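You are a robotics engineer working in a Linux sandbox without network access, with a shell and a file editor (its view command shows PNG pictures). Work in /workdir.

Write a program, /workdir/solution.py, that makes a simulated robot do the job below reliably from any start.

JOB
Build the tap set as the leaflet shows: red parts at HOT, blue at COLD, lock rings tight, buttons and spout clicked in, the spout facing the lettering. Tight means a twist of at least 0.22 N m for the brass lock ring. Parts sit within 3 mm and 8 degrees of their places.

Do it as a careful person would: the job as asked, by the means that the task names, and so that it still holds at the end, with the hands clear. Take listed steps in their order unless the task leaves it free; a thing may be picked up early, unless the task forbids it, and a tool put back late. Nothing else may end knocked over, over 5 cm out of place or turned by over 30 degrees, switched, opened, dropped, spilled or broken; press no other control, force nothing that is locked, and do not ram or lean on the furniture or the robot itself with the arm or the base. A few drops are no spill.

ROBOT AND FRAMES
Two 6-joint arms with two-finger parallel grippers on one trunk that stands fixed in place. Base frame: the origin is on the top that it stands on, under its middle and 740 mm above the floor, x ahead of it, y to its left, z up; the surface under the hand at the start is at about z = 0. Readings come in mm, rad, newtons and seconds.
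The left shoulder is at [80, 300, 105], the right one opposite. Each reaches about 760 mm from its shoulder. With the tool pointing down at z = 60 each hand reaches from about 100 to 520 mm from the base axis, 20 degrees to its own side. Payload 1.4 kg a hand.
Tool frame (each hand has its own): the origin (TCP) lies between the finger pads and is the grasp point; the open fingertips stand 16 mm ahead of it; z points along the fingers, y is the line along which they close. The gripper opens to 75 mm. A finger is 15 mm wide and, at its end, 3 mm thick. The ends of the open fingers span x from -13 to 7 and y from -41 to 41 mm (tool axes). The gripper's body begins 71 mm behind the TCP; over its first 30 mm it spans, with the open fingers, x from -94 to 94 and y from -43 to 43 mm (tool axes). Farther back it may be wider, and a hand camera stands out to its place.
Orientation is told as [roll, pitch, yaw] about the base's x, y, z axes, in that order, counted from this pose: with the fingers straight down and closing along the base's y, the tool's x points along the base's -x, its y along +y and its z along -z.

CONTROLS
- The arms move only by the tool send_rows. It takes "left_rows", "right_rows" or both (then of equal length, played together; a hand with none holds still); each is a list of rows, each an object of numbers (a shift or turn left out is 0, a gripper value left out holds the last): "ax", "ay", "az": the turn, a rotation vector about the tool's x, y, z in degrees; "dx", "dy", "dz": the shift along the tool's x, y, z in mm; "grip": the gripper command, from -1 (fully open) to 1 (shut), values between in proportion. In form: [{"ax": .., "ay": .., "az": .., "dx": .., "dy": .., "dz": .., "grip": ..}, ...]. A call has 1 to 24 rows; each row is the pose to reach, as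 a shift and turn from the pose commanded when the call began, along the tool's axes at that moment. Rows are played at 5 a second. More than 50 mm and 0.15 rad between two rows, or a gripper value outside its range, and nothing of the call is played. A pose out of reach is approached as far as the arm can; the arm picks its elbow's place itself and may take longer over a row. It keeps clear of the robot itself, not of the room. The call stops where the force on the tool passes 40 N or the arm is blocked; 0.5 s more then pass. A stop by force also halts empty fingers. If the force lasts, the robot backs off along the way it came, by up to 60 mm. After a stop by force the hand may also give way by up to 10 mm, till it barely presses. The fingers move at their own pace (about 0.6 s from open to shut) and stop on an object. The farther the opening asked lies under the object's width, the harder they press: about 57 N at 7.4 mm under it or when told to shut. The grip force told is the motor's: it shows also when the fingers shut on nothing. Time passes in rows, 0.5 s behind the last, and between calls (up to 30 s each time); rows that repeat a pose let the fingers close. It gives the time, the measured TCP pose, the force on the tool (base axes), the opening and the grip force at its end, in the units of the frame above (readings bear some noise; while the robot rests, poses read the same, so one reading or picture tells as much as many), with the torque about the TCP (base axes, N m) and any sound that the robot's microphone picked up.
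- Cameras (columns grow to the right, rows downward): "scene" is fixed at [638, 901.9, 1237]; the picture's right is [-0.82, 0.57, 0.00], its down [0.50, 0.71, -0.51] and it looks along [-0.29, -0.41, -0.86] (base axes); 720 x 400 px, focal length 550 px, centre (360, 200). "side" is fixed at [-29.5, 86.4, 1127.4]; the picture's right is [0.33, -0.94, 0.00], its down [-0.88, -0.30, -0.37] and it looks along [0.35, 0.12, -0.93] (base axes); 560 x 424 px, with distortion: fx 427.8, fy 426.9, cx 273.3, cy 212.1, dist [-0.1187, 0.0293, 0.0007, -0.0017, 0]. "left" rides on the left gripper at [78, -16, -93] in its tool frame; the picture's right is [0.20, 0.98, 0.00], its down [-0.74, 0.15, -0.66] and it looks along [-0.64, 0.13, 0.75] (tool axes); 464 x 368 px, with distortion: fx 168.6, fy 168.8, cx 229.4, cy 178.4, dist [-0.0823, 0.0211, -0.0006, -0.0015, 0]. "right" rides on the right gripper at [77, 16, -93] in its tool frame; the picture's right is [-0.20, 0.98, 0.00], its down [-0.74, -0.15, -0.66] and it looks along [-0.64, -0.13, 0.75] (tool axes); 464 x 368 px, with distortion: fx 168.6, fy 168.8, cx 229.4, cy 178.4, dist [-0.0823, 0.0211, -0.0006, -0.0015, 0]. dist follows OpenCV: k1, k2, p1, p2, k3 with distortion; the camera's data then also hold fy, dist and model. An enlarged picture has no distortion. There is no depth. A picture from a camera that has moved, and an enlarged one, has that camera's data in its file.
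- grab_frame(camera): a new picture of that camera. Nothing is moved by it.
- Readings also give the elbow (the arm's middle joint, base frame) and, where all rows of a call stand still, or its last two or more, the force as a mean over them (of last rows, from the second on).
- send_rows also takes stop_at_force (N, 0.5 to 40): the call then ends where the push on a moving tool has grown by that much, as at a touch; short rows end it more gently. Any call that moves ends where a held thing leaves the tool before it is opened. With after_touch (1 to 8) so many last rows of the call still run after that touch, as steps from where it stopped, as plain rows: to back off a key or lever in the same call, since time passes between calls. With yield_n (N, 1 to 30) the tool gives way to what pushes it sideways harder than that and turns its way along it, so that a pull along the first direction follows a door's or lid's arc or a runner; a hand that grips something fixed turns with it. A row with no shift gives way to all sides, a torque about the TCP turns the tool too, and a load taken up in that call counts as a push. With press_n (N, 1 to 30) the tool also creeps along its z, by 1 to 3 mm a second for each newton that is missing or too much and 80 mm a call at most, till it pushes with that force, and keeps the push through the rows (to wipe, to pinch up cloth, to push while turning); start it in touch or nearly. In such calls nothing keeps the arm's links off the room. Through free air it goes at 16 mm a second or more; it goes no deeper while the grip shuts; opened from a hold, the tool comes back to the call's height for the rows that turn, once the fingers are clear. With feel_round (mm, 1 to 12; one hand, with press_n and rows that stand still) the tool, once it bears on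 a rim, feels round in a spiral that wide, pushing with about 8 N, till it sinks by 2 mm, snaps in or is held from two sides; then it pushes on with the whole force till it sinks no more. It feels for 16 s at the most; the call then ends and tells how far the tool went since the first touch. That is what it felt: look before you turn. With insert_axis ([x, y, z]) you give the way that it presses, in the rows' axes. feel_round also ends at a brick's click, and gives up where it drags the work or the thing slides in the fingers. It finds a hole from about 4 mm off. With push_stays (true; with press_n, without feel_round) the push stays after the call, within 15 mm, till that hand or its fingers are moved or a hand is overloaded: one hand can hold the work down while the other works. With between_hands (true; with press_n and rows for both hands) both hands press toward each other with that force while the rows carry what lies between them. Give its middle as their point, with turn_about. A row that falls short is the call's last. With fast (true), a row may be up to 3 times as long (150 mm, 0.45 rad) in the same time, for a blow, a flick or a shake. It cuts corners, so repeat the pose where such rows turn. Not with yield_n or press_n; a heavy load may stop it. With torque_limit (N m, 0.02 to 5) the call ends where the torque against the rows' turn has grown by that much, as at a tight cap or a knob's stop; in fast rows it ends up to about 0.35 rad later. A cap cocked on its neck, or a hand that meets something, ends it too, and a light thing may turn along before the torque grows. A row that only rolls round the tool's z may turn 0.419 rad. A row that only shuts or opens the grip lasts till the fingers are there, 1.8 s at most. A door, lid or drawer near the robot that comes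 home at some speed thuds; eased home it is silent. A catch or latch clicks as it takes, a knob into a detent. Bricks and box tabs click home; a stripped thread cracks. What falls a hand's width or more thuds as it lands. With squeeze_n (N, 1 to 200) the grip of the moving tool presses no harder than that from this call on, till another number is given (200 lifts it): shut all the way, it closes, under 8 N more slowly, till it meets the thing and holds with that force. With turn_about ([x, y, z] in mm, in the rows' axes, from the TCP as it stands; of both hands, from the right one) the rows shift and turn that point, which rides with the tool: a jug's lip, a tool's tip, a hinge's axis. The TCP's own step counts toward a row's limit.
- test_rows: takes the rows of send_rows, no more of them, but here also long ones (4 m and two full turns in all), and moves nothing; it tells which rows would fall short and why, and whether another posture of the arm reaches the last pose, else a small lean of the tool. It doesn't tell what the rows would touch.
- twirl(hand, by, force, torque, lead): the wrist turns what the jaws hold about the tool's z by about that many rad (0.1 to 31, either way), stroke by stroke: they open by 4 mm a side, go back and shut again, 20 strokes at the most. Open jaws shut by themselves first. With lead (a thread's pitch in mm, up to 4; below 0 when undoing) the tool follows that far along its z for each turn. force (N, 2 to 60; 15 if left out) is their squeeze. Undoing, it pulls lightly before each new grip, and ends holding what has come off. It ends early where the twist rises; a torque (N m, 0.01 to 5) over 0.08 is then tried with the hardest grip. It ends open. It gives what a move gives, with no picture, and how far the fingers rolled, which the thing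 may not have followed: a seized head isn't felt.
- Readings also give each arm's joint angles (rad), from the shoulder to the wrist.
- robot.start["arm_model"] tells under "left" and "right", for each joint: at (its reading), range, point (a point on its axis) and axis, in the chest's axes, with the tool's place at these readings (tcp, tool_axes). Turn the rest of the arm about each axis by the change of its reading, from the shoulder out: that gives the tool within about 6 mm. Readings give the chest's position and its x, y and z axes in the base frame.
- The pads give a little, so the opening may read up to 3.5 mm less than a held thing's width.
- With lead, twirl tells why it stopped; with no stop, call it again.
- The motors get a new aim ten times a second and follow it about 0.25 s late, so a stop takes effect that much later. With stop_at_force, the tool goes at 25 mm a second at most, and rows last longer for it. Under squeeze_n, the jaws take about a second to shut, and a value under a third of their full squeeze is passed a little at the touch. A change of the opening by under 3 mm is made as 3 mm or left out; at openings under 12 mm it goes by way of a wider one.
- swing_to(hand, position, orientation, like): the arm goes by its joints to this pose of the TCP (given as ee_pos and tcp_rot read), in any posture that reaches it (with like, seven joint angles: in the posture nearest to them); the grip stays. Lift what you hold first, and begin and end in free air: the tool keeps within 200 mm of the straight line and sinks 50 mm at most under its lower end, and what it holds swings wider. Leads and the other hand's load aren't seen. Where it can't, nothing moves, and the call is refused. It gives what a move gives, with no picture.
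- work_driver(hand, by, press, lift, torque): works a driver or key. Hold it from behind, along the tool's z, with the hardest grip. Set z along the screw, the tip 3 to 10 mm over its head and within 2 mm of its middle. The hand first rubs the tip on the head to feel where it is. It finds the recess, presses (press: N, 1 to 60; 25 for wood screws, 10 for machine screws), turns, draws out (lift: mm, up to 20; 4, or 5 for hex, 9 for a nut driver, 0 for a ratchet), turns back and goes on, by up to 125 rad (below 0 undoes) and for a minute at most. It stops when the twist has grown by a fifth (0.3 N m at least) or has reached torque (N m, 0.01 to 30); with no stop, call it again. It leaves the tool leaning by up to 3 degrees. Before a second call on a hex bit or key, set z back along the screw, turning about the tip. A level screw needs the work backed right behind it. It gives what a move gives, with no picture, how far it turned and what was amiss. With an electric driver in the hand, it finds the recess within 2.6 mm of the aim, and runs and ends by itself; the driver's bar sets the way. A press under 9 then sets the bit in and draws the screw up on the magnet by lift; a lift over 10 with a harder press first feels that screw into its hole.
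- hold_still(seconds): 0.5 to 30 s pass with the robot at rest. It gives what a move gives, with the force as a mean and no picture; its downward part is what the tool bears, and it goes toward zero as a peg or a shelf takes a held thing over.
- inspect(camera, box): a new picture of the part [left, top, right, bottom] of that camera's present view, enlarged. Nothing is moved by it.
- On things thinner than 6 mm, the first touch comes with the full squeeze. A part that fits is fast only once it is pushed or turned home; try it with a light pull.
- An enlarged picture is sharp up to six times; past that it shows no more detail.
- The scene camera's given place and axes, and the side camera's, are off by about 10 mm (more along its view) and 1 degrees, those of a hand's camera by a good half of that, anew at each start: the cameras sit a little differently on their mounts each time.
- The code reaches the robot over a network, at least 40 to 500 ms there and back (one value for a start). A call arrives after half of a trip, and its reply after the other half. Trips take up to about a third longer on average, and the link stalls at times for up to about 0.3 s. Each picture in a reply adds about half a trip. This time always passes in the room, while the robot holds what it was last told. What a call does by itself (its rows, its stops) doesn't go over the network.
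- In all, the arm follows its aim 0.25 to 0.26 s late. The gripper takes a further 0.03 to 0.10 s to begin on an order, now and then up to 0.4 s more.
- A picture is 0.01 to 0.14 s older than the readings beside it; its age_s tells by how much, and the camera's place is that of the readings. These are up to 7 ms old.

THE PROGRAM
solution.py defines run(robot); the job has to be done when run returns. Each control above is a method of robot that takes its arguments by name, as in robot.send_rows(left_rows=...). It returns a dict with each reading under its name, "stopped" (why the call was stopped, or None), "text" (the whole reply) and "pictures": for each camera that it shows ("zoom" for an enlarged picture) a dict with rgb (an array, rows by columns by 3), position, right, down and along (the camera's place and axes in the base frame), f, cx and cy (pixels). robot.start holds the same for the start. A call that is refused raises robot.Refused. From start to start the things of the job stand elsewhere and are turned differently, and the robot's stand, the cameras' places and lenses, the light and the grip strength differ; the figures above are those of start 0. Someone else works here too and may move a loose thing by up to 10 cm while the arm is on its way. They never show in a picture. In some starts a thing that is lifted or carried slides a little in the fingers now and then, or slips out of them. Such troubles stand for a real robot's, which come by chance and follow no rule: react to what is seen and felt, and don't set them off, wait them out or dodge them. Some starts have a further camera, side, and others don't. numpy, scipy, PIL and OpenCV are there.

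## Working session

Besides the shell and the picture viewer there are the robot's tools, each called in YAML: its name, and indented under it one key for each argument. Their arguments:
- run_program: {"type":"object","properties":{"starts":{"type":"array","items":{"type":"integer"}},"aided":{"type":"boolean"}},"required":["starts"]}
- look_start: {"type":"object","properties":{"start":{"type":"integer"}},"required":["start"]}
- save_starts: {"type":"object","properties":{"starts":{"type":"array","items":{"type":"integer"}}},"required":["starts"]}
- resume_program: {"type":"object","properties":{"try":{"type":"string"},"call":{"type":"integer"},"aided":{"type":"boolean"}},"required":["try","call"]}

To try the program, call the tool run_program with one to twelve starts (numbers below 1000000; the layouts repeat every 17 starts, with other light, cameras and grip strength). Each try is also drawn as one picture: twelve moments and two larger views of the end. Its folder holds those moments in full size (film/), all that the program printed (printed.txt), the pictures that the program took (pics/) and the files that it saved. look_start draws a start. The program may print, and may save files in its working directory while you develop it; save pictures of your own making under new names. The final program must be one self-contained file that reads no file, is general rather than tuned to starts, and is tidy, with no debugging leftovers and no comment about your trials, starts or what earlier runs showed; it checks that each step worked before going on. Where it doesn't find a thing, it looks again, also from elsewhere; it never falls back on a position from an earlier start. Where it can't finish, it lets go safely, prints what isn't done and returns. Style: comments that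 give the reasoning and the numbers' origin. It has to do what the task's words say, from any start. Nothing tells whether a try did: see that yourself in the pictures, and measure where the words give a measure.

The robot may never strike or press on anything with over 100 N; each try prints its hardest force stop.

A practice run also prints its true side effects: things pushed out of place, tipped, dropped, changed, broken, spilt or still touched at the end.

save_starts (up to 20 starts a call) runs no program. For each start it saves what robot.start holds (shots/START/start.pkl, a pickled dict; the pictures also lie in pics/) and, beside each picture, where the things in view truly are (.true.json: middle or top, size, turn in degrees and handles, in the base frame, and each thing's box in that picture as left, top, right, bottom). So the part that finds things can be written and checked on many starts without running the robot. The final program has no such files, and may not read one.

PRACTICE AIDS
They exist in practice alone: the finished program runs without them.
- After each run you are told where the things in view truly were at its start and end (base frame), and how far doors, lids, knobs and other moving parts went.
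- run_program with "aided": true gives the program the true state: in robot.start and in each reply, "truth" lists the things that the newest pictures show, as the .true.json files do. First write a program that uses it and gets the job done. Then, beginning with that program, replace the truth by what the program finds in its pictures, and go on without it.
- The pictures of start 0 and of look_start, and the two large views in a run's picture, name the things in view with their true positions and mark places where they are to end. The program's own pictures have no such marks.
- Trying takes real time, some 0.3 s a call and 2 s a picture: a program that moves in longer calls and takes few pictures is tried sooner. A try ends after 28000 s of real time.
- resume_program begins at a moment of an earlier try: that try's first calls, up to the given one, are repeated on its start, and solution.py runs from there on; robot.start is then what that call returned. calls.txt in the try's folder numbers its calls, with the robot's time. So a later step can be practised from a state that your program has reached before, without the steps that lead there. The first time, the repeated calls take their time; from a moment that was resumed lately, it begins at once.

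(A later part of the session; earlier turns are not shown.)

View /workdir/runs/052_start49/film.png

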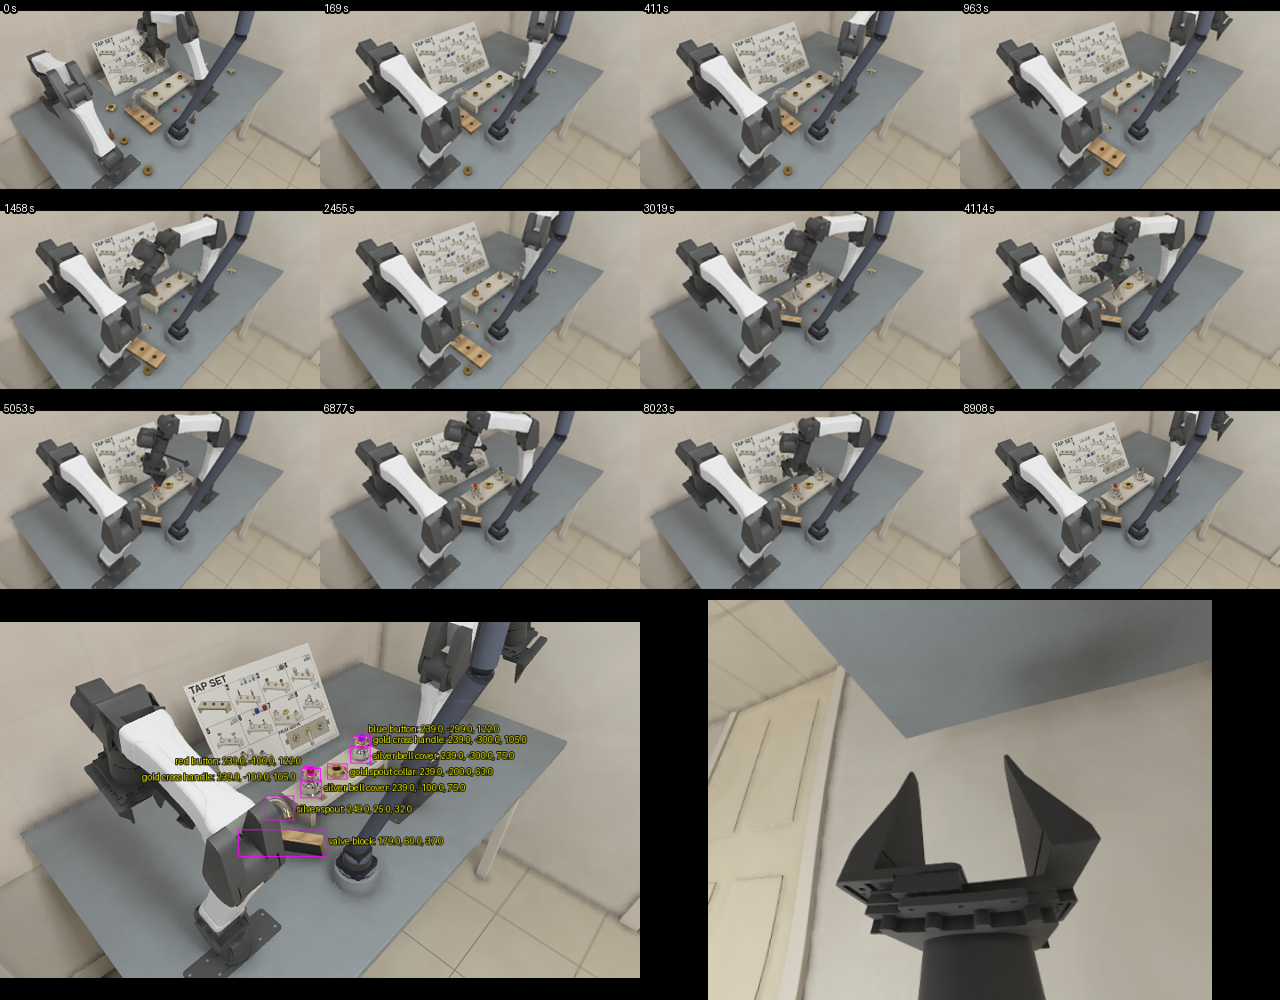

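```bash
cd /workdir && cat src/h_find.py src/i_work.py
```

```text
# ----------------------------------------------------------------------------------------------
# Finding things
# ----------------------------------------------------------------------------------------------

COUNTS = {BLOCK: 1, SPOUT: 1, RED_VALVE: 1, BLUE_VALVE: 1, RING: 2, BELL: 2, HANDLE: 2, RED_BUTTON: 1, BLUE_BUTTON: 1, COLLAR: 1}


class Finder(Bench):

    def travel(self, arm, goal, *then):
        """Take the hand, with its load, to a pose; the other arm gets out of the way first. If more poses are to
        follow, it sets out only where the robot allows them. Returns whether it did."""
        self.park(self.other(arm))
        return self.route(arm, goal, *then)

    def park(self, arm):
        if norm(gap(arm.pose, self.parked(arm))[:3]) > 30:
            self.route(arm, self.parked(arm))

    def go_to_look(self, arm, goal):
        """Whether the hand has got to a pose for looking. There are always other such poses to try."""
        try:
            self.travel(arm, goal)
        except Trouble as trouble:
            self.log('NO LOOK', trouble)
            return False
        return True

    def route(self, arm, goal, *then):
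        points = hand_cloud(round(arm.opening))[::3]
        if arm.load:
            points = np.vstack([points, carry(arm.held, cloud(arm.load.shape, arm.load.shape.radius / 4))])
        way = plan_route(arm, goal, self.heights(arm), points)
        if then and not arm.allows([*way, *then]):
            return False
        arm.sag *= 0.5 ** (norm(gap(arm.pose, goal)[:3]) / 150)      # the sag differs from place to place
        arm.follow(way, 3)
        return True

    # -- the beginning

    def begin(self):
        """Raise the hands, find the deck and the leaflet, and calibrate both arms on the deck."""
        calibration = Calibration(self.arms)
        for arm in self.arms:
            arm.follow(line(arm.pose, shift(z=45) @ arm.pose @ turn('y', -10)), 0)
            for facing, lean in ((0, 30), (-20, 45), (-40, 20)):      # dark things behind the fingers can hide them
                arm.follow(arm.joint_way(arm.pose, arm.around(facing, 230, 230, lean)), 3)
                if calibration.see_fingers(arm):
                    break
            else:
                raise Trouble('the %s camera does not show its fingers' % arm.name)
        self.find_deck(calibration)
        self.choose(min(self.arms, key=lambda arm: norm(arm.base - calibration.deck[:3, 3])))
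        main, helper = self.main, self.other(self.main)
        # These poses spread the joints over the range in which the work is done; the hand stays over the deck.
        for x, y, z, lean, spin, aside in ((-70, 0, 170, 25, 0, 0), (-40, -80, 125, 15, 35, 0), (-50, 80, 125, 15, -35, 10),
                                           (-90, 0, 115, 0, 0, -12), (-20, 0, 150, 30, -30, -15), (-20, 60, 140, 25, 40, 15),
                                           (-60, -60, 110, 8, -20, 15), (-10, 0, 110, 15, 0, 0)):
            point = carry(calibration.deck, [x, y, z])
            self.see_deck(calibration, main, tool_at(point, heading(point - main.base) + spin, lean) @ turn('x', aside))
        self.see_leaflet()
        for arm in (main, helper):
            for _ in range(5):
                self.see_deck(calibration, arm, self.new_posture(calibration, arm))
        self.log('deck', self.deck[:3, 3], heading(self.deck[:3, 0]), *(arm.errors for arm in self.arms))

    def new_posture(self, calibration, arm):
        """A pose that shows the deck well, with the joints as unlike those of the earlier sightings as may be."""
        poses, seen = self.lookouts(arm, carry(self.deck, grid((45, 45), (130, 65), (0, 1)) + 3 * UP))
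        earlier = arm.joints(np.array([arm.first] + [read for owner, read, *_ in calibration.sightings if owner is arm]))
        novelty = norm((arm.joints(poses)[:, None] - earlier) * [1.5, 1, 1, 1, 1, 0.4], axis=-1).min(axis=1)
        return poses[np.argmax(novelty * np.minimum(seen.mean(axis=1), 0.6) ** 2)]

    def find_deck(self, calibration):
        for (facing, reach, z, lean), arm in itertools.product(((0, 230, 230, 30), (-25, 230, 230, 30), (0, 180, 180, 12), (-45, 200, 200, 20)), self.arms):
            arm.follow(arm.joint_way(arm.pose, arm.around(facing, reach, z, lean)), 3)
            view = arm.look()
            # Before the calibration, the camera's place is known to some 10 mm and 3 degrees.
            fits = [Fit(DECK, guess, [view], [10, 10, 10, 3, 3, 3], (5, 4, 3, 2, 1, 0.5, 0.3)) for guess in deck_guesses(view)]
            fits = [fit for fit in fits if fit.quality > 0.6 and fit.pose[0, 0] > 0]      # the lettering is on the near side
            arm.follow(arm.joint_way(arm.pose, self.parked(arm)), 0)
            if fits:
                calibration.add(view, finest(fits))
                self.deck = calibration.deck
                return
        raise Trouble('the deck is not found')

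    def see_deck(self, calibration, arm, pose):
        """Add a sighting of the deck from this pose, each half of it in a picture of its own."""
        if arm.room(pose) < 3 or not self.go_to_look(arm, pose):
            return
        points = cloud(DECK, 10.0)
        halves = [carry(self.deck, points[side * points[:, 1] > -10]) for side in (1, -1)]
        views = [arm.zoom(box_round(arm.lens(), half)) for half in halves if arm.lens().inside(arm.lens().project(half)).any()]
        if views:
            # An arm's first sighting may be off by 4 degrees of its wrist, so it begins with a search.
            guess = self.deck
            if not any(sighting[0] is arm for sighting in calibration.sightings):
                offsets = grid((48, 3), (48, 3), (0, 1)) @ views[0].pose[:3, :3].T
                guess = shift(*offsets[sum(edge_scores(DECK, guess, offsets, view, 4.0, view.own()) for view in views).argmax()]) @ guess
            fit = Fit(DECK, guess, views, [5, 5, 5, 2, 2, 2], (4, 2, 1, 0.5, 0.3, 0.2))
            self.note('deck', Thing(Kind('deck', DECK, 0), self.deck), views[0], fit)
            if fit.quality > GOOD_FIT:
                calibration.add(views[0], fit)
                self.deck = calibration.deck
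                self.hot_side += sum(lettering(view, fit.pose) for view in views)

    def see_leaflet(self):
        arm, covers = self.main, []
        for turned in (20, -20, 0, 40, -40):
            facing = heading(self.deck[:3, 3] - arm.base) * arm.side + turned
            arm.follow(arm.joint_way(arm.pose, arm.around(facing, 250, 220, 25)), 3)
            covers.append(self.cover(arm.look()))
            if len(covers) > 1:
                pose, contrast = find_leaflet(covers, self.deck)
                self.log('leaflet', pose[:3, 3], heading(pose[:3, 0]), contrast)
                if contrast > 0.15:
                    break
        self.things.append(Thing(LEAFLET, pose))

    # -- the search

    def cover(self, view, without=None):
        return Cover(view, self.standing(without) + view.own()[:1] + [limb for arm in self.arms for limb in arm.limbs(arm.pose)])

    def missing(self):
        return [kind for kind, count in COUNTS.items() if sum(thing.kind is kind for thing in self.things) < count]

    def search(self, looks, fallen=False, near=None):
        """Look round till nothing is missing, each time from where most is seen of what is least known. A thing
        that was lost is first looked for near its last place; if it has fallen, it may lie any way up, and also
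        on the deck or the block."""
        spots = grid((700, 30), (900, 30), (0, 1))
        spots = spots[self.within_reach(spots)]
        spots = np.vstack([spots + 8 * UP, spots + 120 * UP])
        wanted = (spots[:, 2] < 50) * (1.0 if near is None else 0.02 + closeness(spots, near, 90))
        for _ in range(looks):
            if not self.missing():
                break
            choices = [(arm, *self.lookouts(arm, spots)) for arm in self.arms]
            gains = [seen @ wanted * (1.0 if arm is self.main else 0.7) for arm, _, seen in choices]
            k = int(gains[1].max() > gains[0].max())
            arm, poses, seen = choices[k]
            if self.go_to_look(arm, poses[gains[k].argmax()]):
                wanted *= 1 - 0.8 * seen[gains[k].argmax()]
                for place in self.scan(arm, fallen):
                    wanted += 0.3 * closeness(spots, place, 45)
        self.lost = [thing for thing in self.lost if thing.kind in self.missing()]

    def lookouts(self, arm, spots):
        """Many safe poses for looking, and for each how well it shows each spot, from 0 to 1."""
        heights = self.heights(arm)
        # The helping arm is not swung outward, where the table ends. Unseen things may stand 140 mm high.
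        poses = arm.around(*RANDOM.uniform([-70, 130, 150, 5, -110], [110 if arm is self.main else 5, 420, 300, 45, 110], (1000, 5)).T)
        poses = poses[arm.room(poses) > 6]
        hands = carry(poses, hand_cloud(75)[::3])
        poses = poses[np.min(hands[..., 2] - np.maximum(heights.at(hands, 24) + 25, 155), axis=1) > 0]
        cameras = poses @ arm.mount
        x, y, z = np.moveaxis(carry(inv(cameras), spots), -1, 0)
        far = np.sqrt(x * x + y * y + z * z)
        seen = (np.abs(x) < 1.1 * z) & (y < -0.03 * z) & (y > -0.85 * z)      # the half of the picture that is free of the fingers
        seen = seen * np.clip((620 - far) / 250, 0, 1) * np.clip((cameras[:, 2, 3:] / far - 0.42) / 0.3, 0, 1)
        return poses, seen * heights.shows(cameras[:, :3, 3], spots)

    def scan(self, arm, fallen):
        """Look closely at all that is neither known nor bare in this arm's view. Returns the places of coloured
        patches that remain unexplained."""
        view, riddles = arm.look(), []
        self.note('scan', view, None, None)
        if BLOCK in self.missing():
            self.see_block(arm, view)
        for holder in [thing for thing in self.things if thing.kind is BLOCK]:
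            self.see_spout(arm, view, spouts_in(holder.pose), HOLE_FLOOR, 0.4)
        for level in (0.0, DECK_HEIGHT, BLOCK.shape.high[2]) if fallen else (0.0,):
            ground, bare = self.bare(view, level)
            odd = oddities(view, bare) * bare if bare.sum() > 100 else np.zeros(1)
            for _ in range(20):
                strength = cv2.GaussianBlur(odd, (0, 0), 3.0)
                if strength.max() < 0.2 or not self.missing():
                    break
                at = np.unravel_index(strength.argmax(), strength.shape)
                if self.identify(arm, view, unit(ground[at] - view.eye), level, fallen):
                    odd *= self.bare(view, level)[1]
                elif np.abs(tones(view)[at][0]) > 0.3:
                    riddles.append(ground[at])
                odd *= norm(ground - ground[at], axis=-1) > 28
        return riddles

    def bare(self, view, level):
        """Each pixel's place at this level, and whether nothing but a surface there is expected in it."""
        pixels = np.moveaxis(np.indices(view.size[::-1])[::-1], 0, -1).astype(float)
        ground = view.at_height(pixels, level)
        steep = (norm(ground - view.eye, axis=-1) < 2.3 * (view.eye[2] - level)) & (pixels[..., 1] < view.centre[1] + 25)
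        flat = np.abs(Heights(self.standing()).at(ground, 2) - level) < 3
        return ground, steep & flat & self.within_reach(ground) & self.cover(view).shows(ground, pixels)

    def see_block(self, arm, wide):
        places, widths = blobs(wide, coloured(wide, WOOD) & self.bare(wide, 0.0)[1], 20.0)
        if len(widths) and widths.max() > 70:
            place = places[widths.argmax()]
            view = arm.zoom(box_round(wide, place + grid((115, 115), (115, 115), (0, 1)), 0))
            self.accept(view, [(BLOCK, find_resting(BLOCK, BLOCK.rests[0], view, unit(place - view.eye), 0.0, self.near(place), 42.0))], 0.0)

    def see_spout(self, arm, wide, poses, level, spread=1.0):
        if SPOUT not in self.missing():
            return False
        heights = Heights(self.standing())
        poses, score = find_spout(self.cover(wide), heights, poses, spread)
        self.log('spout score', score)
        if score < 0.4 or not wide.inside(wide.project(carry(poses[0], SPOUT.shape.middle))):
            return False
        view = zoom_on(arm, SPOUT.shape, poses[0], 15)
        return self.accept(view, [(SPOUT, refit_spout(self.cover(view), heights, poses[0], self.near(poses[0, :3, 3])))], level)

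    def near(self, place, without=None):
        return [(shape, pose) for shape, pose in self.standing(without) if norm(carry(pose, shape.middle) - place) < shape.radius + 150]

    def identify(self, arm, wide, ray, level, fallen):
        """Find out which of the missing things lies on this ray, if any."""
        place = wide.on_ray(ray, level + 15)
        view, others = arm.zoom(box_round(wide, place + grid((45, 45), (45, 45), (30, 30)), 0)), self.near(place)
        self.note('seed', view, (ray, level, [k.name for k in self.missing()]), None)
        close = np.zeros(view.size[::-1], np.uint8)
        cv2.circle(close, view.project(place).astype(int), int(42 * view.scale(place)), 1, -1)
        shown = {m for m in (RED, BLUE, BRASS, GOLD, CHROME) if np.sum(coloured(view, m) * close) > 15 * view.scale(place) ** 2}
        kinds = [kind for kind in self.missing() if kind is not SPOUT and shown >= set(kind.shape.materials)]
        fits = [(kind, find_resting(kind, rest, view, ray, level, others)) for kind in kinds for rest in kind.rests[:None if fallen else 1]]
        return self.accept(view, fits, level, fallen) or self.see_spout(arm, wide, spouts_on(wide, ray), 0.0)

    def accept(self, view, fits, level, fallen=False):
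        """Add the best of these (kind, fit) to the known things, if both its edges and its colours are right.
        It has to fit better if much of it is hidden, or if it is large, as more chance edges lie about it then."""
        for kind, fit in sorted(fits, key=lambda pair: -pair[1].quality):
            share, colours = appearance(view, kind.shape, fit.pose, self.near(fit.pose[:3, 3]) + view.own())
            self.note('try', Thing(kind, fit.pose), view, fit, colours, share)
            if fit.quality > GOOD_FIT + 0.13 * (kind in (SPOUT, BLOCK) or share < 0.7) and colours > 0.3 and share > 0.4:
                self.things.append(Thing(kind, kind.seen_resting(fit.pose, view.eye, level), fallen))
                self.log('FOUND', kind.name, self.things[-1].middle)
                return True
        return False

    def search_anew(self, thing):
        """Look for a part, any way up, round its last place. The block may have been moved together with a spout
        that stood in it."""
        gone = [thing] + [other for other in self.things if other.kind is BLOCK and thing.kind is SPOUT]
        self.things, self.busy = [other for other in self.things if other not in gone], None
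        self.lost += gone
        self.search(8, True, thing.middle)

    def loose(self, kind, seat):
        """The part of this kind to be fitted next: the one nearest to its seat."""
        for looks, fallen in ((0, False), (8, False), (8, True)):
            self.search(looks, fallen)
            found = [thing for thing in self.things if thing.kind is kind and not thing.fitted]
            if found:
                return min(found, key=lambda thing: norm(thing.middle - seat[:3, 3]))
        raise Trouble('no loose %s is found' % kind.name)

    def note(self, *values): pass

    def log(self, *values): pass


def closeness(spots, place, reach):
    return np.exp(-0.5 * (norm(spots[:, :2] - place[:2], axis=1) / reach) ** 2)


def oddities(view, bare):
    """From 0 to 1, how much each pixel differs from the bare surface round it. Chrome shows by its
    highlights only, and shadows, which are darker but keep their tint, do not count."""
    levels = tones(view) - np.median(tones(view)[bare], axis=0)
    levels[~bare] = 0
    around = cv2.medianBlur(np.clip(levels[..., 2] * 80 + 128, 0, 255).astype(np.uint8), 51) / 80 - 1.6
    odd = np.maximum(np.hypot(levels[..., 0], 1.5 * levels[..., 1]) - 0.15, levels[..., 2] - around - 0.12)
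    return np.clip(odd / 0.2, 0, 1).astype(np.float32)
# ----------------------------------------------------------------------------------------------
# Taking parts and setting them down
# ----------------------------------------------------------------------------------------------

FULL_GRIP = 200


class Picker(Finder):

    def pinpoint(self, arm, thing, span=14):
        """A thing's pose as this arm's camera sees it from close by. Moves are aimed at this pose, so the
        calibration's remaining errors drop out."""
        view, others = zoom_on(arm, thing.shape, thing.pose, span), self.near(thing.middle, thing)
        about = shift(*thing.middle)
        upright = abs(thing.pose[2, 2]) > 0.99
        yaws = {0: [0], 90: np.arange(-40, 45, 10)}.get(thing.kind.period if upright else 360, [-8, -4, 0, 4, 8])
        guesses = about @ turn('z', yaws) @ inv(about) @ thing.pose
        # Far out and close to the foot, the calibration misses heights by 6 mm. A standing part is held upright
        # in the fit: seen from above, its top and its foot would else be taken for one another.
        slack = [3, 3, 1.5, 0.3, 0.3, 5] if upright and thing.kind is not SPOUT else [3, 3, 3, 3, 3, 5]
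        fit = finest(best_fit(thing.shape, shift(z=z) @ guesses, grid((span, 1), (span, 1), (0, 1)), view, slack, others=others) for z in (0, -6, 6))
        if thing.kind is SPOUT and fit.quality < 0.65:      # it may lean at any angle
            second = refit_spout(self.cover(view, thing), Heights(self.standing(thing)), thing.pose, others)
            fit = finest([fit, Fit(SPOUT.shape, second.pose, [view], [3] * 6, others=others)])
        elif thing.kind is not SPOUT and thing.fallen:      # from afar, one way up may pass for another
            second = finest(find_resting(thing.kind, rest, view, unit(thing.middle - view.eye), thing.level, others) for rest in thing.kind.rests)
            fit = second if second.quality > fit.quality + 0.02 else fit
        self.note('seen', thing, view, fit)
        if fit.quality < GOOD_FIT:
            raise Trouble('the %s is not where it was' % thing.kind.name)
        return fit.pose

    def look_in_hand(self, arm):
        """Measure how the part sits in the fingers: it may have slid along the pads or turned between them. The
        pads leave it little freedom in the other ways, except that the spout's round tube can roll."""
        thing = arm.load
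        if not holds(arm):
            raise Trouble('the %s is not in the fingers' % thing.kind.name)
        view = zoom_on(arm, thing.shape, arm.pose @ arm.held, 8)
        spread = [4, 1, 4, 6, 8, 6] if thing.kind is SPOUT else [3, 0.7, 3, 1.2, 4, 0.7 if thing.kind in VALVES else 3]
        fit = likeliest_fit(thing.shape, view.hand @ arm.held, view.hand @ shift(z=TIP / 2), np.array(spread), view, self.near(view.hand[:3, 3]))
        self.note('held', thing, view, fit)
        arm.held = inv(view.hand) @ fit.pose

    def go_over(self, arm, thing, tool, opening):
        """Bring the open fingers to the doorstep of this pose at a thing, if the robot allows the pose. It counts
        as failed till the work there is done."""
        self.busy = arm, thing
        self.failed_grips.append((arm, tool))
        self.log('grip', arm.name, thing.kind.name, thing.middle, 'lean', angle(tool[:3, 2], -UP), 'opening', opening)
        arm.set_grip(opening)
        self.log('spare', arm.spare(arm.motors(tool), opening))
        return self.travel(arm, backed(arm, tool, HOVER), arm.inward(tool))

    def go_in(self, arm, goal):
        """From its doorstep, go to a pose among things."""
        arm.settle(backed(arm, goal, HOVER - 10), 1.5, 2)
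        arm.reach(goal)
        self.log('in', gap(goal, arm.pose))
        if norm(gap(arm.pose, goal)[:3]) > 4:
            raise Trouble('the fingers met something on their way')

    def sight(self, arm, thing, tool):
        """Look at a thing from the doorstep of this pose of the tool, which is given in the thing's frame. Returns
        its pose as seen, or None if it lies so differently that the plan needs thinking over."""
        before, seen = thing.pose, self.pinpoint(arm, thing)
        thing.pose = shift(z=thing.level) @ thing.kind.grounded(seen)      # a picture tells heights worst
        change = gap(before @ tool, thing.pose @ tool)
        if norm(change[:3]) > 9 or norm(change[3:]) > 7:
            self.failed_grips.pop()
            return None
        return seen if arm.allows([backed(arm, seen @ tool, HOVER - 10), seen @ tool]) else None

    def close_on(self, arm, thing, seen, number):
        """From close by, go to a grip on a thing at the pose where it was seen, and shut the fingers."""
        before, after, _, width, _ = (values[number] for values in thing.kind.grips)
        self.go_in(arm, seen @ before)
        arm.held = step(gap(arm.pose, seen @ before) * [1, 0, 1, 0, 1, 0]) @ inv(after)      # the pads centre the part and set it square
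        arm.set_grip(0, squeeze_n=FULL_GRIP)
        if not width - 4 < arm.opening < width + 2.5:      # the pads give by up to 3.5 mm
            raise Trouble('the fingers shut to %.0f mm on the %s' % (arm.opening, thing.kind.name))
        arm.load = thing
        self.failed_grips.pop()

    def take(self, arm, thing, number):
        """Take a part and lift it. False if the grip needs thinking over."""
        grip, opening = thing.kind.grips.before[number], thing.kind.grips.openings[number]
        seen = self.sight(arm, thing, grip) if self.go_over(arm, thing, thing.pose @ grip, opening) else None
        if seen is None:
            return False
        self.close_on(arm, thing, seen, number)
        self.lift(arm)
        self.look_in_hand(arm)
        return True

    def lift(self, arm):
        """Raise the part in the fingers. One that reaches under the deck is first slid out; one on a seat or in
        the block, which no short slide frees, rises straight till it is free."""
        heights, points = self.heights(arm), carry(arm.pose @ arm.held, cloud(arm.load.shape, arm.load.shape.radius / 15))
        buried = -heights.clearance(np.eye(4), points, 2)
        if buried > 12:
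            slides = shift(*grid((24, 3), (24, 3), (0, 1)).T) @ shift(z=2)
            free = (heights.clearance(slides, points, 6) > -8) & (heights.clearance(slides @ arm.pose, hand_cloud(round(arm.opening)), 2) > -3)
            free &= arm.room(slides @ arm.pose) > 2
            if free.any():
                arm.glide(line(arm.pose, min(slides[free], key=norm) @ arm.pose, 4.0))
            elif buried > LIFT - 8:
                arm.glide(line(arm.pose, shift(z=buried + 8 - LIFT) @ arm.pose, 7.0))
        arm.glide(line(arm.pose, raised(arm, arm.pose), 7.0))

    def let_go(self, arm, back, opening=0.0):
        """Open the fingers with no strain left in the arm, and draw them back."""
        arm.glide([arm.pose])
        if arm.load:
            arm.load.pose, arm.load = arm.pose @ arm.held, None
        arm.set_grip(max(opening_for(arm.opening), opening))
        arm.glide(line(arm.pose, backed(arm, arm.pose, back), 9.0))

    def set_down(self, arm, pose):
        """Set the part in the fingers on the table. The table is felt for, since its height is known to 4 mm only."""
        thing = arm.load
        self.travel(arm, shift(z=LIFT) @ pose @ inv(arm.held))
        self.look_in_hand(arm)
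        arm.reach(shift(z=8) @ pose @ inv(arm.held), 2.0)
        self.lower(arm, pose, -8.0, 3.0)
        self.let_go(arm, HOVER)
        thing.pose = thing.kind.grounded(thing.pose)

    def lower(self, arm, frame, bottom, stride=6.0):
        """Lower the part in the fingers over the frame, a stride at a time, which presses with some 4 N at
        most. Returns its height over the frame when it has reached the bottom or stopped sinking."""
        height = height_over(frame, arm)
        while height > bottom + 0.7:
            before = height
            arm.glide(shift(z=np.linspace(height, max(height - stride, bottom), 3)[1:]) @ frame @ inv(arm.held), push=[0, 1.5])
            height = height_over(frame, arm)
            if before - height < 0.8:
                break
        return height

    def put_aside(self, arm):
        """Set the part in the fingers down at a free place, or else back where it was taken."""
        thing, back = arm.load, arm.load.pose
        if self.heights(arm).clearance(arm.pose @ arm.held, cloud(thing.shape, thing.shape.radius / 15), 2) < 15:
            self.lift(arm)
        self.look_in_hand(arm)
        poses = self.free_places(thing, self.heights(arm))
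        cost, _, pose = self.resting_place(arm, thing, inv(arm.held)[None], np.zeros(1), poses, self.prospects(thing, poses, (), ()))
        self.set_down(arm, pose if np.isfinite(cost) else back)

    def push_out(self, thing, arm, opening, tool, way, slide):
        """Slide a part as best_push has planned it."""
        behind = inv(thing.pose) @ tool
        seen = self.sight(arm, thing, behind) if self.go_over(arm, thing, tool, opening) else None
        if seen is not None:
            tool = shift(*(seen @ behind)[:3, 3] - tool[:3, 3]) @ tool
            self.go_in(arm, tool)
            arm.glide([*line(tool, shift(*way) @ tool, 3.0), shift(*way - 2 * unit(way)) @ tool])
            self.log('pushed', gap(shift(*way) @ tool, arm.pose))
            thing.pose = shift(*slide) @ thing.pose
            arm.glide(line(arm.pose, backed(arm, arm.pose, HOVER), 9.0))

    def fetch(self, kind, y):
        """Get a part of this kind into the main hand with a grip that can fit it. A part that lies too far,
        on its side or hemmed in is first moved, by either hand, to where it lies better."""
        for _ in range(12):
            thing = self.loose(kind, self.deck @ shift(y=y))
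            cost, number = self.direct_grip(thing, y)
            toppled = kind is not SPOUT and thing.pose[2, 2] < 0.95
            cost += 150 * toppled      # a hand that leans far fits a part less surely
            # An easy grip costs some 30. A move has its own risks, so it has to save a good deal.
            detour, arm, other_number, pose = (self.way_up if toppled else self.better_place)(thing, y) if cost > 100 else (np.inf,) * 4
            least = min(cost, detour + 50)
            push = self.best_push(thing) if least > (1000 if toppled else 170) else (np.inf,)
            self.log('costs', cost, detour, push[0])
            if push[0] < least:
                self.log('push', push[2], push[5], angle(push[3][:3, 2], -UP))
                self.push_out(thing, *push[1:])
            elif detour + 50 < cost:
                self.log('move to', pose[:3, 3], angle(pose[:3, 2], UP))
                if self.take(arm, thing, other_number):
                    self.set_down(arm, pose)
                    if toppled and pose[2, 2] < 0.999:      # it falls or rolls to some rest
                        self.search_anew(thing)
                    self.park(self.other(self.main))
            elif number is None:
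                self.busy = self.main, thing
                raise Trouble('neither hand can take the %s where it lies' % kind.name)
            elif self.take(self.main, thing, number):
                return thing
        raise Trouble('no grip on the %s lets it be fitted' % kind.name)


def holds(arm):
    return arm.opening > arm.load.kind.grips.widths.min() - 4


def height_over(frame, arm):
    return (arm.pose @ arm.held)[2, 3] - frame[2, 3]
```

```bash
cd /workdir && awk '$1>=470 && $1<=560' runs/052_start49/log.txt | cut -c1-230 | head -70; ls runs/052_start49 | head -5
```

```text
 470 in [-0.96 -0.4  -0.06  0.04 -0.17  0.05]
 473 #170 held red valve 0.68 [-0.04  0.1   0.52 -0.59  0.05  0.05] [ 1.03  0.04 58.54]
 482 #171 held red valve 0.66 [ 0.08 -0.05 -0.12 -0.16  0.01 -0.01] [ 1.08 -0.04 58.66]
 482 #172 seat seat 0.69 [-0.66 -0.09 -0.2   0.01  0.01 -0.07]
 493 low [-0.12  0.03 -9.04  0.15 -0.01  0.01] [0. 0.]
 497 #173 seat seat 0.70 [-0.51 -0.09 -0.12 -0.04 -0.01 -0.05]
 497 #174 on red valve 0.67 [-0.6  -0.41  0.35 -0.1   0.53 -0.14]
 497 confirm [-0.6  -0.41  0.35 -0.1   0.53 -0.2 ]
 497 STEP blue valve -100.00
 497 costs 14.20 inf inf
 497 grip right blue valve [   6.25 -123.67   38.1 ] lean 0.72 opening 23
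 499 spare 25.81
 504 #175 seen blue valve 0.68 [ 2.2   1.32  2.67  0.17 -0.03 -0.75]
 510 in [-0.39  0.44  0.21  0.22 -0.05 -0.05]
 513 #176 held blue valve 0.65 [ 1.2  -0.4  -0.43 -0.44 -0.08  0.02] [-0.75 -0.4  59.23]
 522 #177 held blue valve 0.68 [ 0.01  0.2  -0.33  0.34  0.29 -0.  ] [-0.76 -0.21 59.56]
 522 #178 seat seat 0.72 [-1.03  0.69 -0.18 -0.07  0.21  0.21]
 532 low [ 0.25 -0.3  -8.8  -0.14 -0.13 -0.09] [-0.  0.]
 536 #179 seat seat 0.72 [-1.52  0.53  0.12 -0.06  0.27  0.15]
 536 #180 on blue valve 0.70 [-0.26  0.57  0.34 -0.09  0.36 -0.14]
 536 confirm [-0.26  0.57  0.34 -0.09  0.36  0.05]
 536 STEP lock ring 100.00
 536 costs 82.79 inf inf
 536 grip right lock ring [159.07 180.54   8.66] lean 31.73 opening 52
 541 spare 16.11
 546 MOVED silver spout [262.  -9.  72.] -> [107. 141.  73.] yaw -2.0 -29.0 tilt 4 since 541
 546 MOVED valve block [199.  33.  13.] -> [ 65. 161.  13.] yaw -92.0 -81.0 tilt 0 since 541
 546 #181 seen lock ring 0.13 [-11.16  10.04  -6.67  -0.13   0.04   1.1 ]
 546 TROUBLE the lock ring is not where it was
 551 MOVED silver spout [108. 141.  73.] -> [105. 141.  74.] yaw -29.0 -30.0 tilt 5 since 550
 551 MOVED valve block [ 65. 161.  13.] -> [ 63. 161.  13.] yaw -81.0 -82.0 tilt 0 since 550
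 553 MOVED silver spout [105. 141.  74.] -> [105. 137.  71.] yaw -30.0 -33.0 tilt 3 since 551
 557 #182 scan right [205. -75. 273.] cpu 135
 557 spout score 0.23
 557 #183 seed right [205. -75. 273.] cpu 136
 557 #184 try lock ring 0.14 0.22 1.00 [ 62. 166.  17.]
 557 #185 try lock ring 0.12 0.23 1.00 [ 63. 151.  14.]
 557 #186 try lock ring 0.09 0.04 1.00 [103. 176.  -5.]
 557 spout score 0.60
 557 #187 try spout 0.25 0.17 1.00 [114. 175. -34.]
 557 #188 seed right [205. -75. 273.] cpu 138
 557 #189 try lock ring 0.17 0.16 1.00 [ 53. 164.  18.]
 557 #190 try lock ring 0.12 0.26 1.00 [ 47. 164.  15.]
 557 #191 try lock ring 0.09 0.23 1.00 [ 52. 165.   1.]
 557 spout score 0.63
 557 #192 try spout 0.23 0.21 1.00 [124. 164. -21.]
 557 #193 seed right [205. -75. 273.] cpu 140
 557 #194 try lock ring 0.16 0.23 1.00 [-24. 131.   2.]
 557 #195 try lock ring 0.11 0.11 1.00 [-13. 155.  13.]
 557 #196 try lock ring 0.11 0.33 1.00 [-14. 128.  18.]
 557 spout score 0.64
 557 #197 try spout 0.23 0.19 1.00 [123. 164. -21.]
 557 #198 seed right [205. -75. 273.] cpu 142
 557 #199 try lock ring 0.23 0.15 1.00 [126. 180.  -4.]
 557 #200 try lock ring 0.23 0.15 1.00 [147. 170.  17.]
 557 #201 try lock ring 0.13 0.20 1.00 [127. 174.  20.]
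 557 spout score 0.63
 557 #202 try spout 0.25 0.08 0.98 [111. 165. -23.]
 557 #203 seed right [205. -75. 273.] cpu 144
 557 #204 try lock ring 0.52 0.16 1.00 [161. 190.  19.]
 557 #205 try lock ring 0.42 0.60 1.00 [139. 228.  -2.]
 557 #206 try lock ring 0.27 0.65 1.00 [138. 235.  12.]
 557 spout score 0.60
 557 #207 try spout 0.26 0.12 1.00 [ 33. 138.  -5.]
 557 #208 seed right [205. -75. 273.] cpu 147
 557 #209 try lock ring 0.36 0.57 1.00 [ 48. 176.  29.]
 557 #210 try lock ring 0.19 0.69 1.00 [ 25. 192.  19.]
 557 #211 try lock ring 0.18 0.61 1.00 [ 26. 189.   7.]
 557 spout score 0.63
 557 #212 try spout 0.25 0.23 0.98 [109. 166. -24.]
001.pkl
001_deck.jpg
002.pkl
002_deck.jpg
003.pkl
```

```bash
cd /workdir && cat src/j_fit.py
```

```text
# ----------------------------------------------------------------------------------------------
# Fitting
# ----------------------------------------------------------------------------------------------

TIGHT, RING_TIGHT = 0.22, 4.5      # N m, as the job asks; mm of a tight ring over the deck


def well_down(kind, place):
    """Whether a part with this pose in a seat's frame has entered that seat."""
    return norm(place[:2, 3]) < 4 and place[2, 3] < kind.home + kind.proud and place[2, 2] > 0.99


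def nearest_home(kind, place):
    """The right pose nearest to this one, both in a seat's frame, and whether the part counts as there. The
    limits are the job's 3 mm and 8 degrees, less about twice the error of the measurement."""
    homes = shift(z=RING_TIGHT if kind is RING else kind.home) @ kind.turns[:1 if kind is SPOUT else None]
    errors = gap(homes, place)
    best = norm(errors[:, 3:], axis=1).argmin()
    return homes[best], norm(errors[best, :2]) < 2.5 and errors[best, 2] < 2.2 and norm(errors[best, 3:5 + bool(kind.period)]) < 6


class Fitter(Picker):

    # -- looking

    def look_at_seat(self, y):
        """A seat's frame as the main arm's camera sees it, from the deck and what is fitted there: close round the
        seat, or else farther along. The picture tells the tilt less well than the calibration does; where it
        tells little at all, that alone is used."""
        arm, seat = self.main, self.deck @ shift(y=y)
        for span in (45, 135):
            here = [thing for thing in self.things if thing.fitted and abs(gap(seat, thing.pose)[1]) < span]
            shape = sum((thing.shape.moved(inv(seat) @ thing.pose) for thing in here), DECK.moved(shift(y=-y)))
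            points = carry(seat, [*grid((58, 14.5), (span, 15), (0, 1)), (0, 0, 68)])
            if arm.lens().inside(arm.lens().project(points)).mean() > 0.2:
                view = arm.zoom(box_round(arm.lens(), points, 2))
                others = [(thing.shape, arm.pose @ arm.held if thing is arm.load else thing.pose) for thing in self.things if thing not in here]
                fit = Fit(shape, seat, [view], [2, 2, 1.5, 0.06, 0.06, 0.4], (2.5, 1.5, 0.8, 0.4, 0.2), others)
                self.note('seat', Thing(Kind('seat', shape, 0), seat), view, fit)
                if fit.quality > GOOD_FIT and norm(gap(seat, fit.pose)[:3]) < 6:
                    return fit.pose
        return seat

    def step_back(self, kind, y):
        """Take the main camera to a place near a seat from which it shows, at a slant, what may be on it."""
        arm, seat = self.main, self.deck @ shift(y=y)
        top = kind.home + kind.shape.high[2] + 3
        poses, seen = self.lookouts(arm, carry(seat, [(-40, 0, 3), (0, -40, 3), (0, 40, 3), (0, 0, max(top, 72)), (0, 0, max(top, 72) + 10)]))
        ways = (poses @ arm.mount)[:, :3, 3] - seat[:3, 3]
        self.travel(arm, poses[np.argmax(seen.mean(axis=1) ** 2 * np.minimum(angle(ways, UP), 35) / norm(ways, axis=1))])

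    def look_on_seat(self, thing, frame, rise, spin):
        """The pose, in a seat's frame, of a part that may stand there up to 'rise' mm higher than it should, and up
        to 'spin' degrees turned from how it was last; None if it is not seen. The fit is held to the seat's
        axis, which makes the height and the turn the more exact."""
        arm, kind = self.main, thing.kind
        deepest = LOOSE_SPOUT if kind is SPOUT and not self.link.clicked else shift(z=RING_TIGHT if kind is RING else kind.home)
        turned = frame @ turn('z', heading((inv(frame) @ thing.pose)[:3, 0]))
        guesses = turned @ turn('z', grid((spin * bool(kind.period), 5))[:, 0]) @ deepest
        view = zoom_on(arm, kind.shape, np.concatenate([guesses, shift(z=rise) @ guesses]), 6)
        others = [(DECK, frame @ shift(y=-gap(self.deck, frame)[1]))] + [(other.shape, other.pose) for other in self.things if other.fitted]
        if kind is SPOUT:      # it may be cocked any way about the seat's rim
            fit = likeliest_fit(kind.shape, shift(z=rise / 8) @ turned @ deepest, turned @ shift(z=8), np.array([0.5, 0.5, rise / 4, 2.5, 2.5, spin / 2]), view, others)
        else:
            fit = best_fit(kind.shape, guesses, np.outer(np.arange(-2, rise), UP), view, [0.3, 0.3, 2, 1.5, 1.5, 5], others=others, tries=3)
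        self.note('on', Thing(kind, turned @ deepest), view, fit)
        place = inv(frame) @ fit.pose
        # The spout's outline is like nothing else; the round parts are told from what is under them by their colour.
        right = kind is SPOUT or appearance(view, kind.shape, fit.pose, others + view.own())[1] > 0.3
        return place if right and fit.quality > GOOD_FIT and place[2, 3] > deepest[2, 3] - 4 else None

    def confirm(self, thing, y):
        """Check that a part that has been let go sits at its place. One picture may mislead, so a fault is
        believed only if it shows from two more places."""
        seat = self.deck @ shift(y=y)
        for again in range(3):
            if again or thing.kind is SPOUT:      # the spout is too large to be seen from right over it
                self.step_back(thing.kind, y)
            place = self.look_on_seat(thing, self.look_at_seat(y), 8, 8)
            if place is not None:
                home, there = nearest_home(thing.kind, place)
                self.log('confirm', gap(home, place))
                thing.pose, thing.fitted = seat @ (home if there else place), there
                if there:
                    return
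        raise Trouble('the %s does not sit at its place' % thing.kind.name)

    # -- putting on

    def insert(self, y):
        """Bring the part in the main hand onto its seat. Returns the frame of the seat, turned as the part is."""
        arm, kind = self.main, self.main.load.kind
        bottom = kind.home + (2 if kind is SPOUT else -2)      # the spout must not click in yet
        for radius in (2.0, 3.5, 2.0, 3.0):
            costs = self.seat_costs(kind, y, inv(arm.held)[None], self.heights(arm))[0]
            if not np.isfinite(costs.min()):
                raise Trouble('the %s sits too badly in the fingers to be fitted' % kind.name)
            turned = kind.turns[costs.argmin()]
            over = self.deck @ shift(y=y, z=kind.over) @ turned @ inv(arm.held)
            if norm(gap(arm.pose, over)[:3]) > 15:
                self.travel(arm, over)
            arm.settle(over, 1.5, 2)
            self.look_in_hand(arm)
            frame, height = self.look_at_seat(y) @ turned, kind.over - 7
            # The chamfers lead a part in from 1.5 mm off. Where it stands on a rim instead, the soft arm cannot rub
            # it across, so it is raised and tried at six spots round about; the handle's square is also turned a little.
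            ways = turn('z', RANDOM.uniform(0, 60) + np.array([0, 120, 240, 60, 180, 300]))[:, :3, 0]
            for spot in [frame, *frame @ shift(*radius * ways.T) @ turn('z', (kind is HANDLE) * 2 * radius * ways[:, 0])]:
                arm.reach(shift(z=height + 3) @ spot @ inv(arm.held), 0.6)
                height = self.lower(arm, spot, bottom)
                self.log('low', gap(frame, arm.pose @ arm.held), gap(frame, spot)[:2])
                if height < kind.home + kind.proud:
                    return frame
            arm.glide(line(arm.pose, shift(z=kind.over - height) @ arm.pose, 7.0))
        raise Trouble('the %s does not go onto its seat' % kind.name)

    def press(self, tool, frame, forces):
        """From this pose of the tool, push the part in the fingers straight down its seat, harder and harder till
        it clicks, and let go."""
        arm = self.main
        for force in forces:
            if not self.link.clicked:
                arm.glide([tool] * 2, push=[force - 2, force], point=frame[:3, 3])
                self.log('press', force, self.link.readings[arm.name + '_ft_force'], gap(frame, arm.pose @ arm.held))
        self.let_go(arm, HOVER, seat_opening(arm.load.kind))
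        if not self.link.clicked:
            raise Trouble('it has not clicked in')

    def tighten(self, ring, y):
        """Screw a ring down in strokes about its own axis, then draw it tight by the wrist's torque."""
        arm, seat = self.main, self.deck @ shift(y=y)
        facings = heading(seat[:3, 3] - arm.base) + np.arange(112, -113, -8)      # clockwise from above
        tools = tool_at(np.tile(carry(seat, [0, 0, RING.home + 2 + TIP]), (len(facings), 1)), facings)
        deepest = shift(z=RING_TIGHT - RING.home) @ tools
        heights, points = self.heights(arm, ring), hand_cloud(50)
        # A spout that stands in the block may leave the hand little room; then short strokes are the better.
        spare = sum(heights.clearance(deepest, points[points[:, 2] < -30], margin) > margin - 2 for margin in (2, 6, 10, 14))
        spare *= (arm.room(deepest) > 4) & (heights.clearance(deepest, points, 2) > 0)
        strokes = [np.arange(first, first + count) for count in range(4, 18) for first in range(len(spare) - count + 1)]
        stroke = max(strokes, key=lambda run: spare[run].min() ** 2 * (len(run) - 1.5 - 0.1 * abs(run.mean() - len(spare) // 2)))
        self.log('stroke', facings[stroke[[0, -1]]], spare[stroke].min())
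        if not spare[stroke].min():
            raise Trouble('there is no room to turn the lock ring')
        arm.set_grip(50)
        self.travel(arm, shift(z=HOVER) @ tools[stroke[len(stroke) // 2]])
        seen = self.look_at_seat(y)
        arm.reach(shift(z=20) @ seen @ inv(seat) @ tools[stroke[len(stroke) // 2]], 1.5)
        tools, seat, turned = shift(*seen[:3, 3] - seat[:3, 3]) @ tools[stroke], seen, 0.0
        arm.reach(tools[len(tools) // 2], 1.5)
        for _ in range(int(6 * 360 / (8 * len(tools) - 8))):      # the thread has a little over three turns
            sunk = shift(z=-min(turned / 360 * 1.5, RING.home - RING_TIGHT))      # its pitch is 1.5 mm
            about = shift(*seat[:3, 3])
            back = wrap(heading(-tools[0, :3, 0]) - heading(-arm.pose[:3, 0]))
            arm.follow(about @ turn('z', np.linspace(-back, 0, int(abs(back) / 8) + 2)[1:]) @ inv(about) @ sunk @ tools[0], 0)
            arm.reach(sunk @ tools[0], 1.5)
            arm.set_grip(0, squeeze_n=22)      # with this squeeze the pads slip before the thread is strained
            try:
                arm.glide(sunk @ tools[1:], push=2.0, torque_limit=0.2)
                turned += 8 * len(tools) - 8
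                self.log('stroke', turned, self.link.readings[arm.name + '_torque'], arm.opening)
            except Stopped:
                self.log('stroke stopped', turned, self.link.readings[arm.name + '_torque'])
                arm.set_grip(50)
                arm.reach(sunk @ tools[len(tools) // 3], 1.0)
                if self.draw_tight(sunk @ tools[len(tools) // 3]):
                    return arm.reach(shift(z=25) @ arm.pose, 2.0)
            arm.set_grip(50)
        raise Trouble('the lock ring does not get tight')

    def draw_tight(self, tool):
        """With the full grip, turn on by small steps till the twist is twice what is asked for, which leaves
        room for the wrist's friction of up to 0.1 N m in the reading."""
        arm, tight = self.main, False
        arm.set_grip(0, squeeze_n=FULL_GRIP)
        for degrees in np.arange(2, 31, 2):
            arm.glide([tool @ turn('z', degrees)])
            twist = self.link.readings[arm.name + '_torque'][2]
            self.log('tight', degrees, twist)
            tight = twist > 2 * TIGHT
            if tight:
                break
        arm.glide([arm.pose])
        arm.set_grip(50)
        return tight

    def turn_home(self, spout):
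        """Take the spout, which stands loosely in its seat, from above, and turn it to the lettering in as many
        grips as that takes. Only then is it pushed home, since it no longer swivels once it has clicked."""
        arm = self.main
        for left in range(7, -1, -1):
            yaw = heading((inv(self.deck) @ spout.pose)[:3, 0])
            spout.pose = self.deck @ turn('z', yaw) @ LOOSE_SPOUT
            number, end = self.turning_grip(spout, yaw)
            if not self.go_over(arm, spout, spout.pose @ SPOUT.grips.before[number], SPOUT.grips.openings[number]):
                continue
            frame = self.look_at_seat(0.0)
            place = self.look_on_seat(spout, frame, 8, 20)
            if place is None:
                raise Trouble('the spout is not seen on its seat')
            if abs(wrap(heading(place[:3, 0]) - yaw)) > 10:      # it has swivelled, so the grip needs thinking over
                spout.pose = frame @ place
                continue
            self.close_on(arm, spout, frame @ place, number)
            # It clicks in only if it is upright within a degree or so.
            turns = np.linspace(yaw + wrap(heading(place[:3, 0]) - yaw), end, int(abs(yaw - end) / 5) + 2)
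            cocked = norm(gap(turn('z', turns[0]) @ LOOSE_SPOUT, place)[2:5]) > 3      # then its turn is seen less well
            self.log('turn spout', yaw, turns[0], end, gap(turn('z', turns[0]) @ LOOSE_SPOUT, place), SPOUT.grips.after[number, :3, 3])
            tools = frame @ turn('z', turns) @ shift(z=max(place[2, 3], SPOUT.home + 2)) @ inv(arm.held)
            arm.glide([*line(arm.pose, tools[0], 2.5, 1.5), *tools[1:]])
            if end == 0 and not (cocked and left > 4):
                home = frame @ shift(z=SPOUT.home) @ inv(arm.held)
                arm.reach(shift(z=2) @ home, 0.6)
                return self.press(home, frame, (8, 13, 18, 23, 28, 33))
            self.let_go(arm, HOVER, seat_opening(SPOUT))
        raise Trouble('the spout cannot be turned to the lettering')

    def turning_grip(self, spout, yaw):
        """The number of the grip that turns the spout farthest toward the lettering, and the turn that is left
        then. It is near the spigot's axis, since a push anywhere else would cock the spout."""
        arm, grips = self.main, SPOUT.grips
        numbers, costs = self.best_grips(arm, spout, 0.8 * norm(grips.after[:, :2, 3], axis=1))
        if not len(numbers):
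            raise Trouble('the spout cannot be taken on its seat')
        picks = np.unique(np.round(np.geomspace(1, len(numbers), 400)).astype(int) - 1)
        turns = np.linspace(yaw, 0, int(abs(yaw) / 6) + 2)
        tools = self.deck @ turn('z', turns) @ shift(z=SPOUT.home) @ grips.after[numbers[picks], None]
        ways = self.pose_costs(arm, tools.reshape(-1, 4, 4), seat_opening(SPOUT), self.heights(arm, spout), (0, HOVER)).reshape(len(picks), -1)
        steps = np.maximum(np.cumprod(ways < 120, axis=1).sum(axis=1), 1)
        best = np.argmin(costs[picks] + ways[np.arange(len(picks)), steps - 1].clip(0, 120) + 10 * (len(turns) - steps) + 60 * (steps < len(turns)))
        return numbers[picks[best]], turns[steps[best] - 1]

    # -- the job

    def seated(self, kind, y):
        """The part of this kind that an earlier attempt has left on this seat and that need not come off again."""
        for thing in self.things:
            place = inv(self.deck @ shift(y=y)) @ thing.pose
            if thing.kind is kind and well_down(kind, place):
                good = self.link.clicked if kind in BUTTONS else kind in (RING, SPOUT) or nearest_home(kind, place)[1]
                return thing if good else None

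    def fit(self, kind, y):
        thing = self.seated(kind, y)
        if not thing:
            thing, self.link.sounds = self.fetch(kind, y), ''
            frame = self.insert(y)
            if kind in BUTTONS:
                self.press(self.main.pose, frame, (6, 10, 14, 19, 25))
            else:
                self.let_go(self.main, HOVER if kind is SPOUT else 25, seat_opening(kind))
        self.busy = self.main, thing
        if kind is RING:
            self.tighten(thing, y)
        if kind is SPOUT and not self.link.clicked:
            self.turn_home(thing)
        self.confirm(thing, y)

    def free_hand(self, y):
        """After a mishap: get the hand empty and clear. Returns the part that it was dealing with, if the place
        of that is now in doubt."""
        for arm in self.arms:
            arm.anchor()
        if not self.busy:
            return None
        arm, thing = self.busy
        if arm.load and holds(arm) and not well_down(thing.kind, inv(self.deck @ shift(y=y)) @ arm.pose @ arm.held):
            return self.put_aside(arm)
        if arm.load and not holds(arm):      # it has slipped out, and lies somewhere below
            thing.pose, arm.load = thing.kind.grounded(arm.pose @ arm.held), None
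        with contextlib.suppress(Stopped):      # the next route leads on from wherever the hand has got to
            self.let_go(arm, HOVER)
        return thing

    def find_again(self, thing, y):
        """Look for a part on its seat, if it was last near that, and else round its last place."""
        kind, seat = thing.kind, self.deck @ shift(y=y)
        if norm(gap(seat, thing.pose)[:2]) < 40:
            thing.pose = seat @ shift(z=kind.home) @ turn('z', heading((inv(seat) @ thing.pose)[:3, 0]))
            for _ in range(3):
                self.step_back(kind, y)
                place = self.look_on_seat(thing, self.look_at_seat(y), kind.over - kind.home - 6, 45)
                if place is not None:
                    thing.pose = seat @ place
                    return
        self.search_anew(thing)

    def attempt(self, kind, y):
        self.busy, self.link.sounds = None, ''
        for again in range(8):
            try:
                doubtful = self.free_hand(y) if again else None
                if doubtful:
                    self.find_again(doubtful, y)
                self.log('STEP', kind.name, y)
                return self.fit(kind, y)
            except MISHAPS as trouble:
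                print('%s: %s' % (kind.name, trouble))
                self.log('TROUBLE', trouble)
        with contextlib.suppress(*MISHAPS):
            self.free_hand(y)
        raise Trouble('the %s is not fitted, nor is any part that comes after it' % kind.name)

    def build(self):
        self.begin()
        self.search(14)
        if not self.hot_side:
            raise Trouble('the lettering is not seen')
        hot = SEAT_PITCH * np.sign(self.hot_side)
        self.log('hot', self.hot_side)
        self.note('map', None, None, None)
        pairs = [VALVES, (RING, RING), (BELL, BELL), (HANDLE, HANDLE), BUTTONS]
        for kind, y in [step for pair in pairs for step in zip(pair, (hot, -hot))] + [(COLLAR, 0.0), (SPOUT, 0.0)]:
            self.attempt(kind, y)


def run(robot):
    job = Fitter(robot)
    try:
        job.build()
        print('The tap set is built.')
    except MISHAPS as trouble:
        print('Not done: %s.' % trouble)
    if job.main:
        job.go_to_look(job.main, job.parked(job.main))
```

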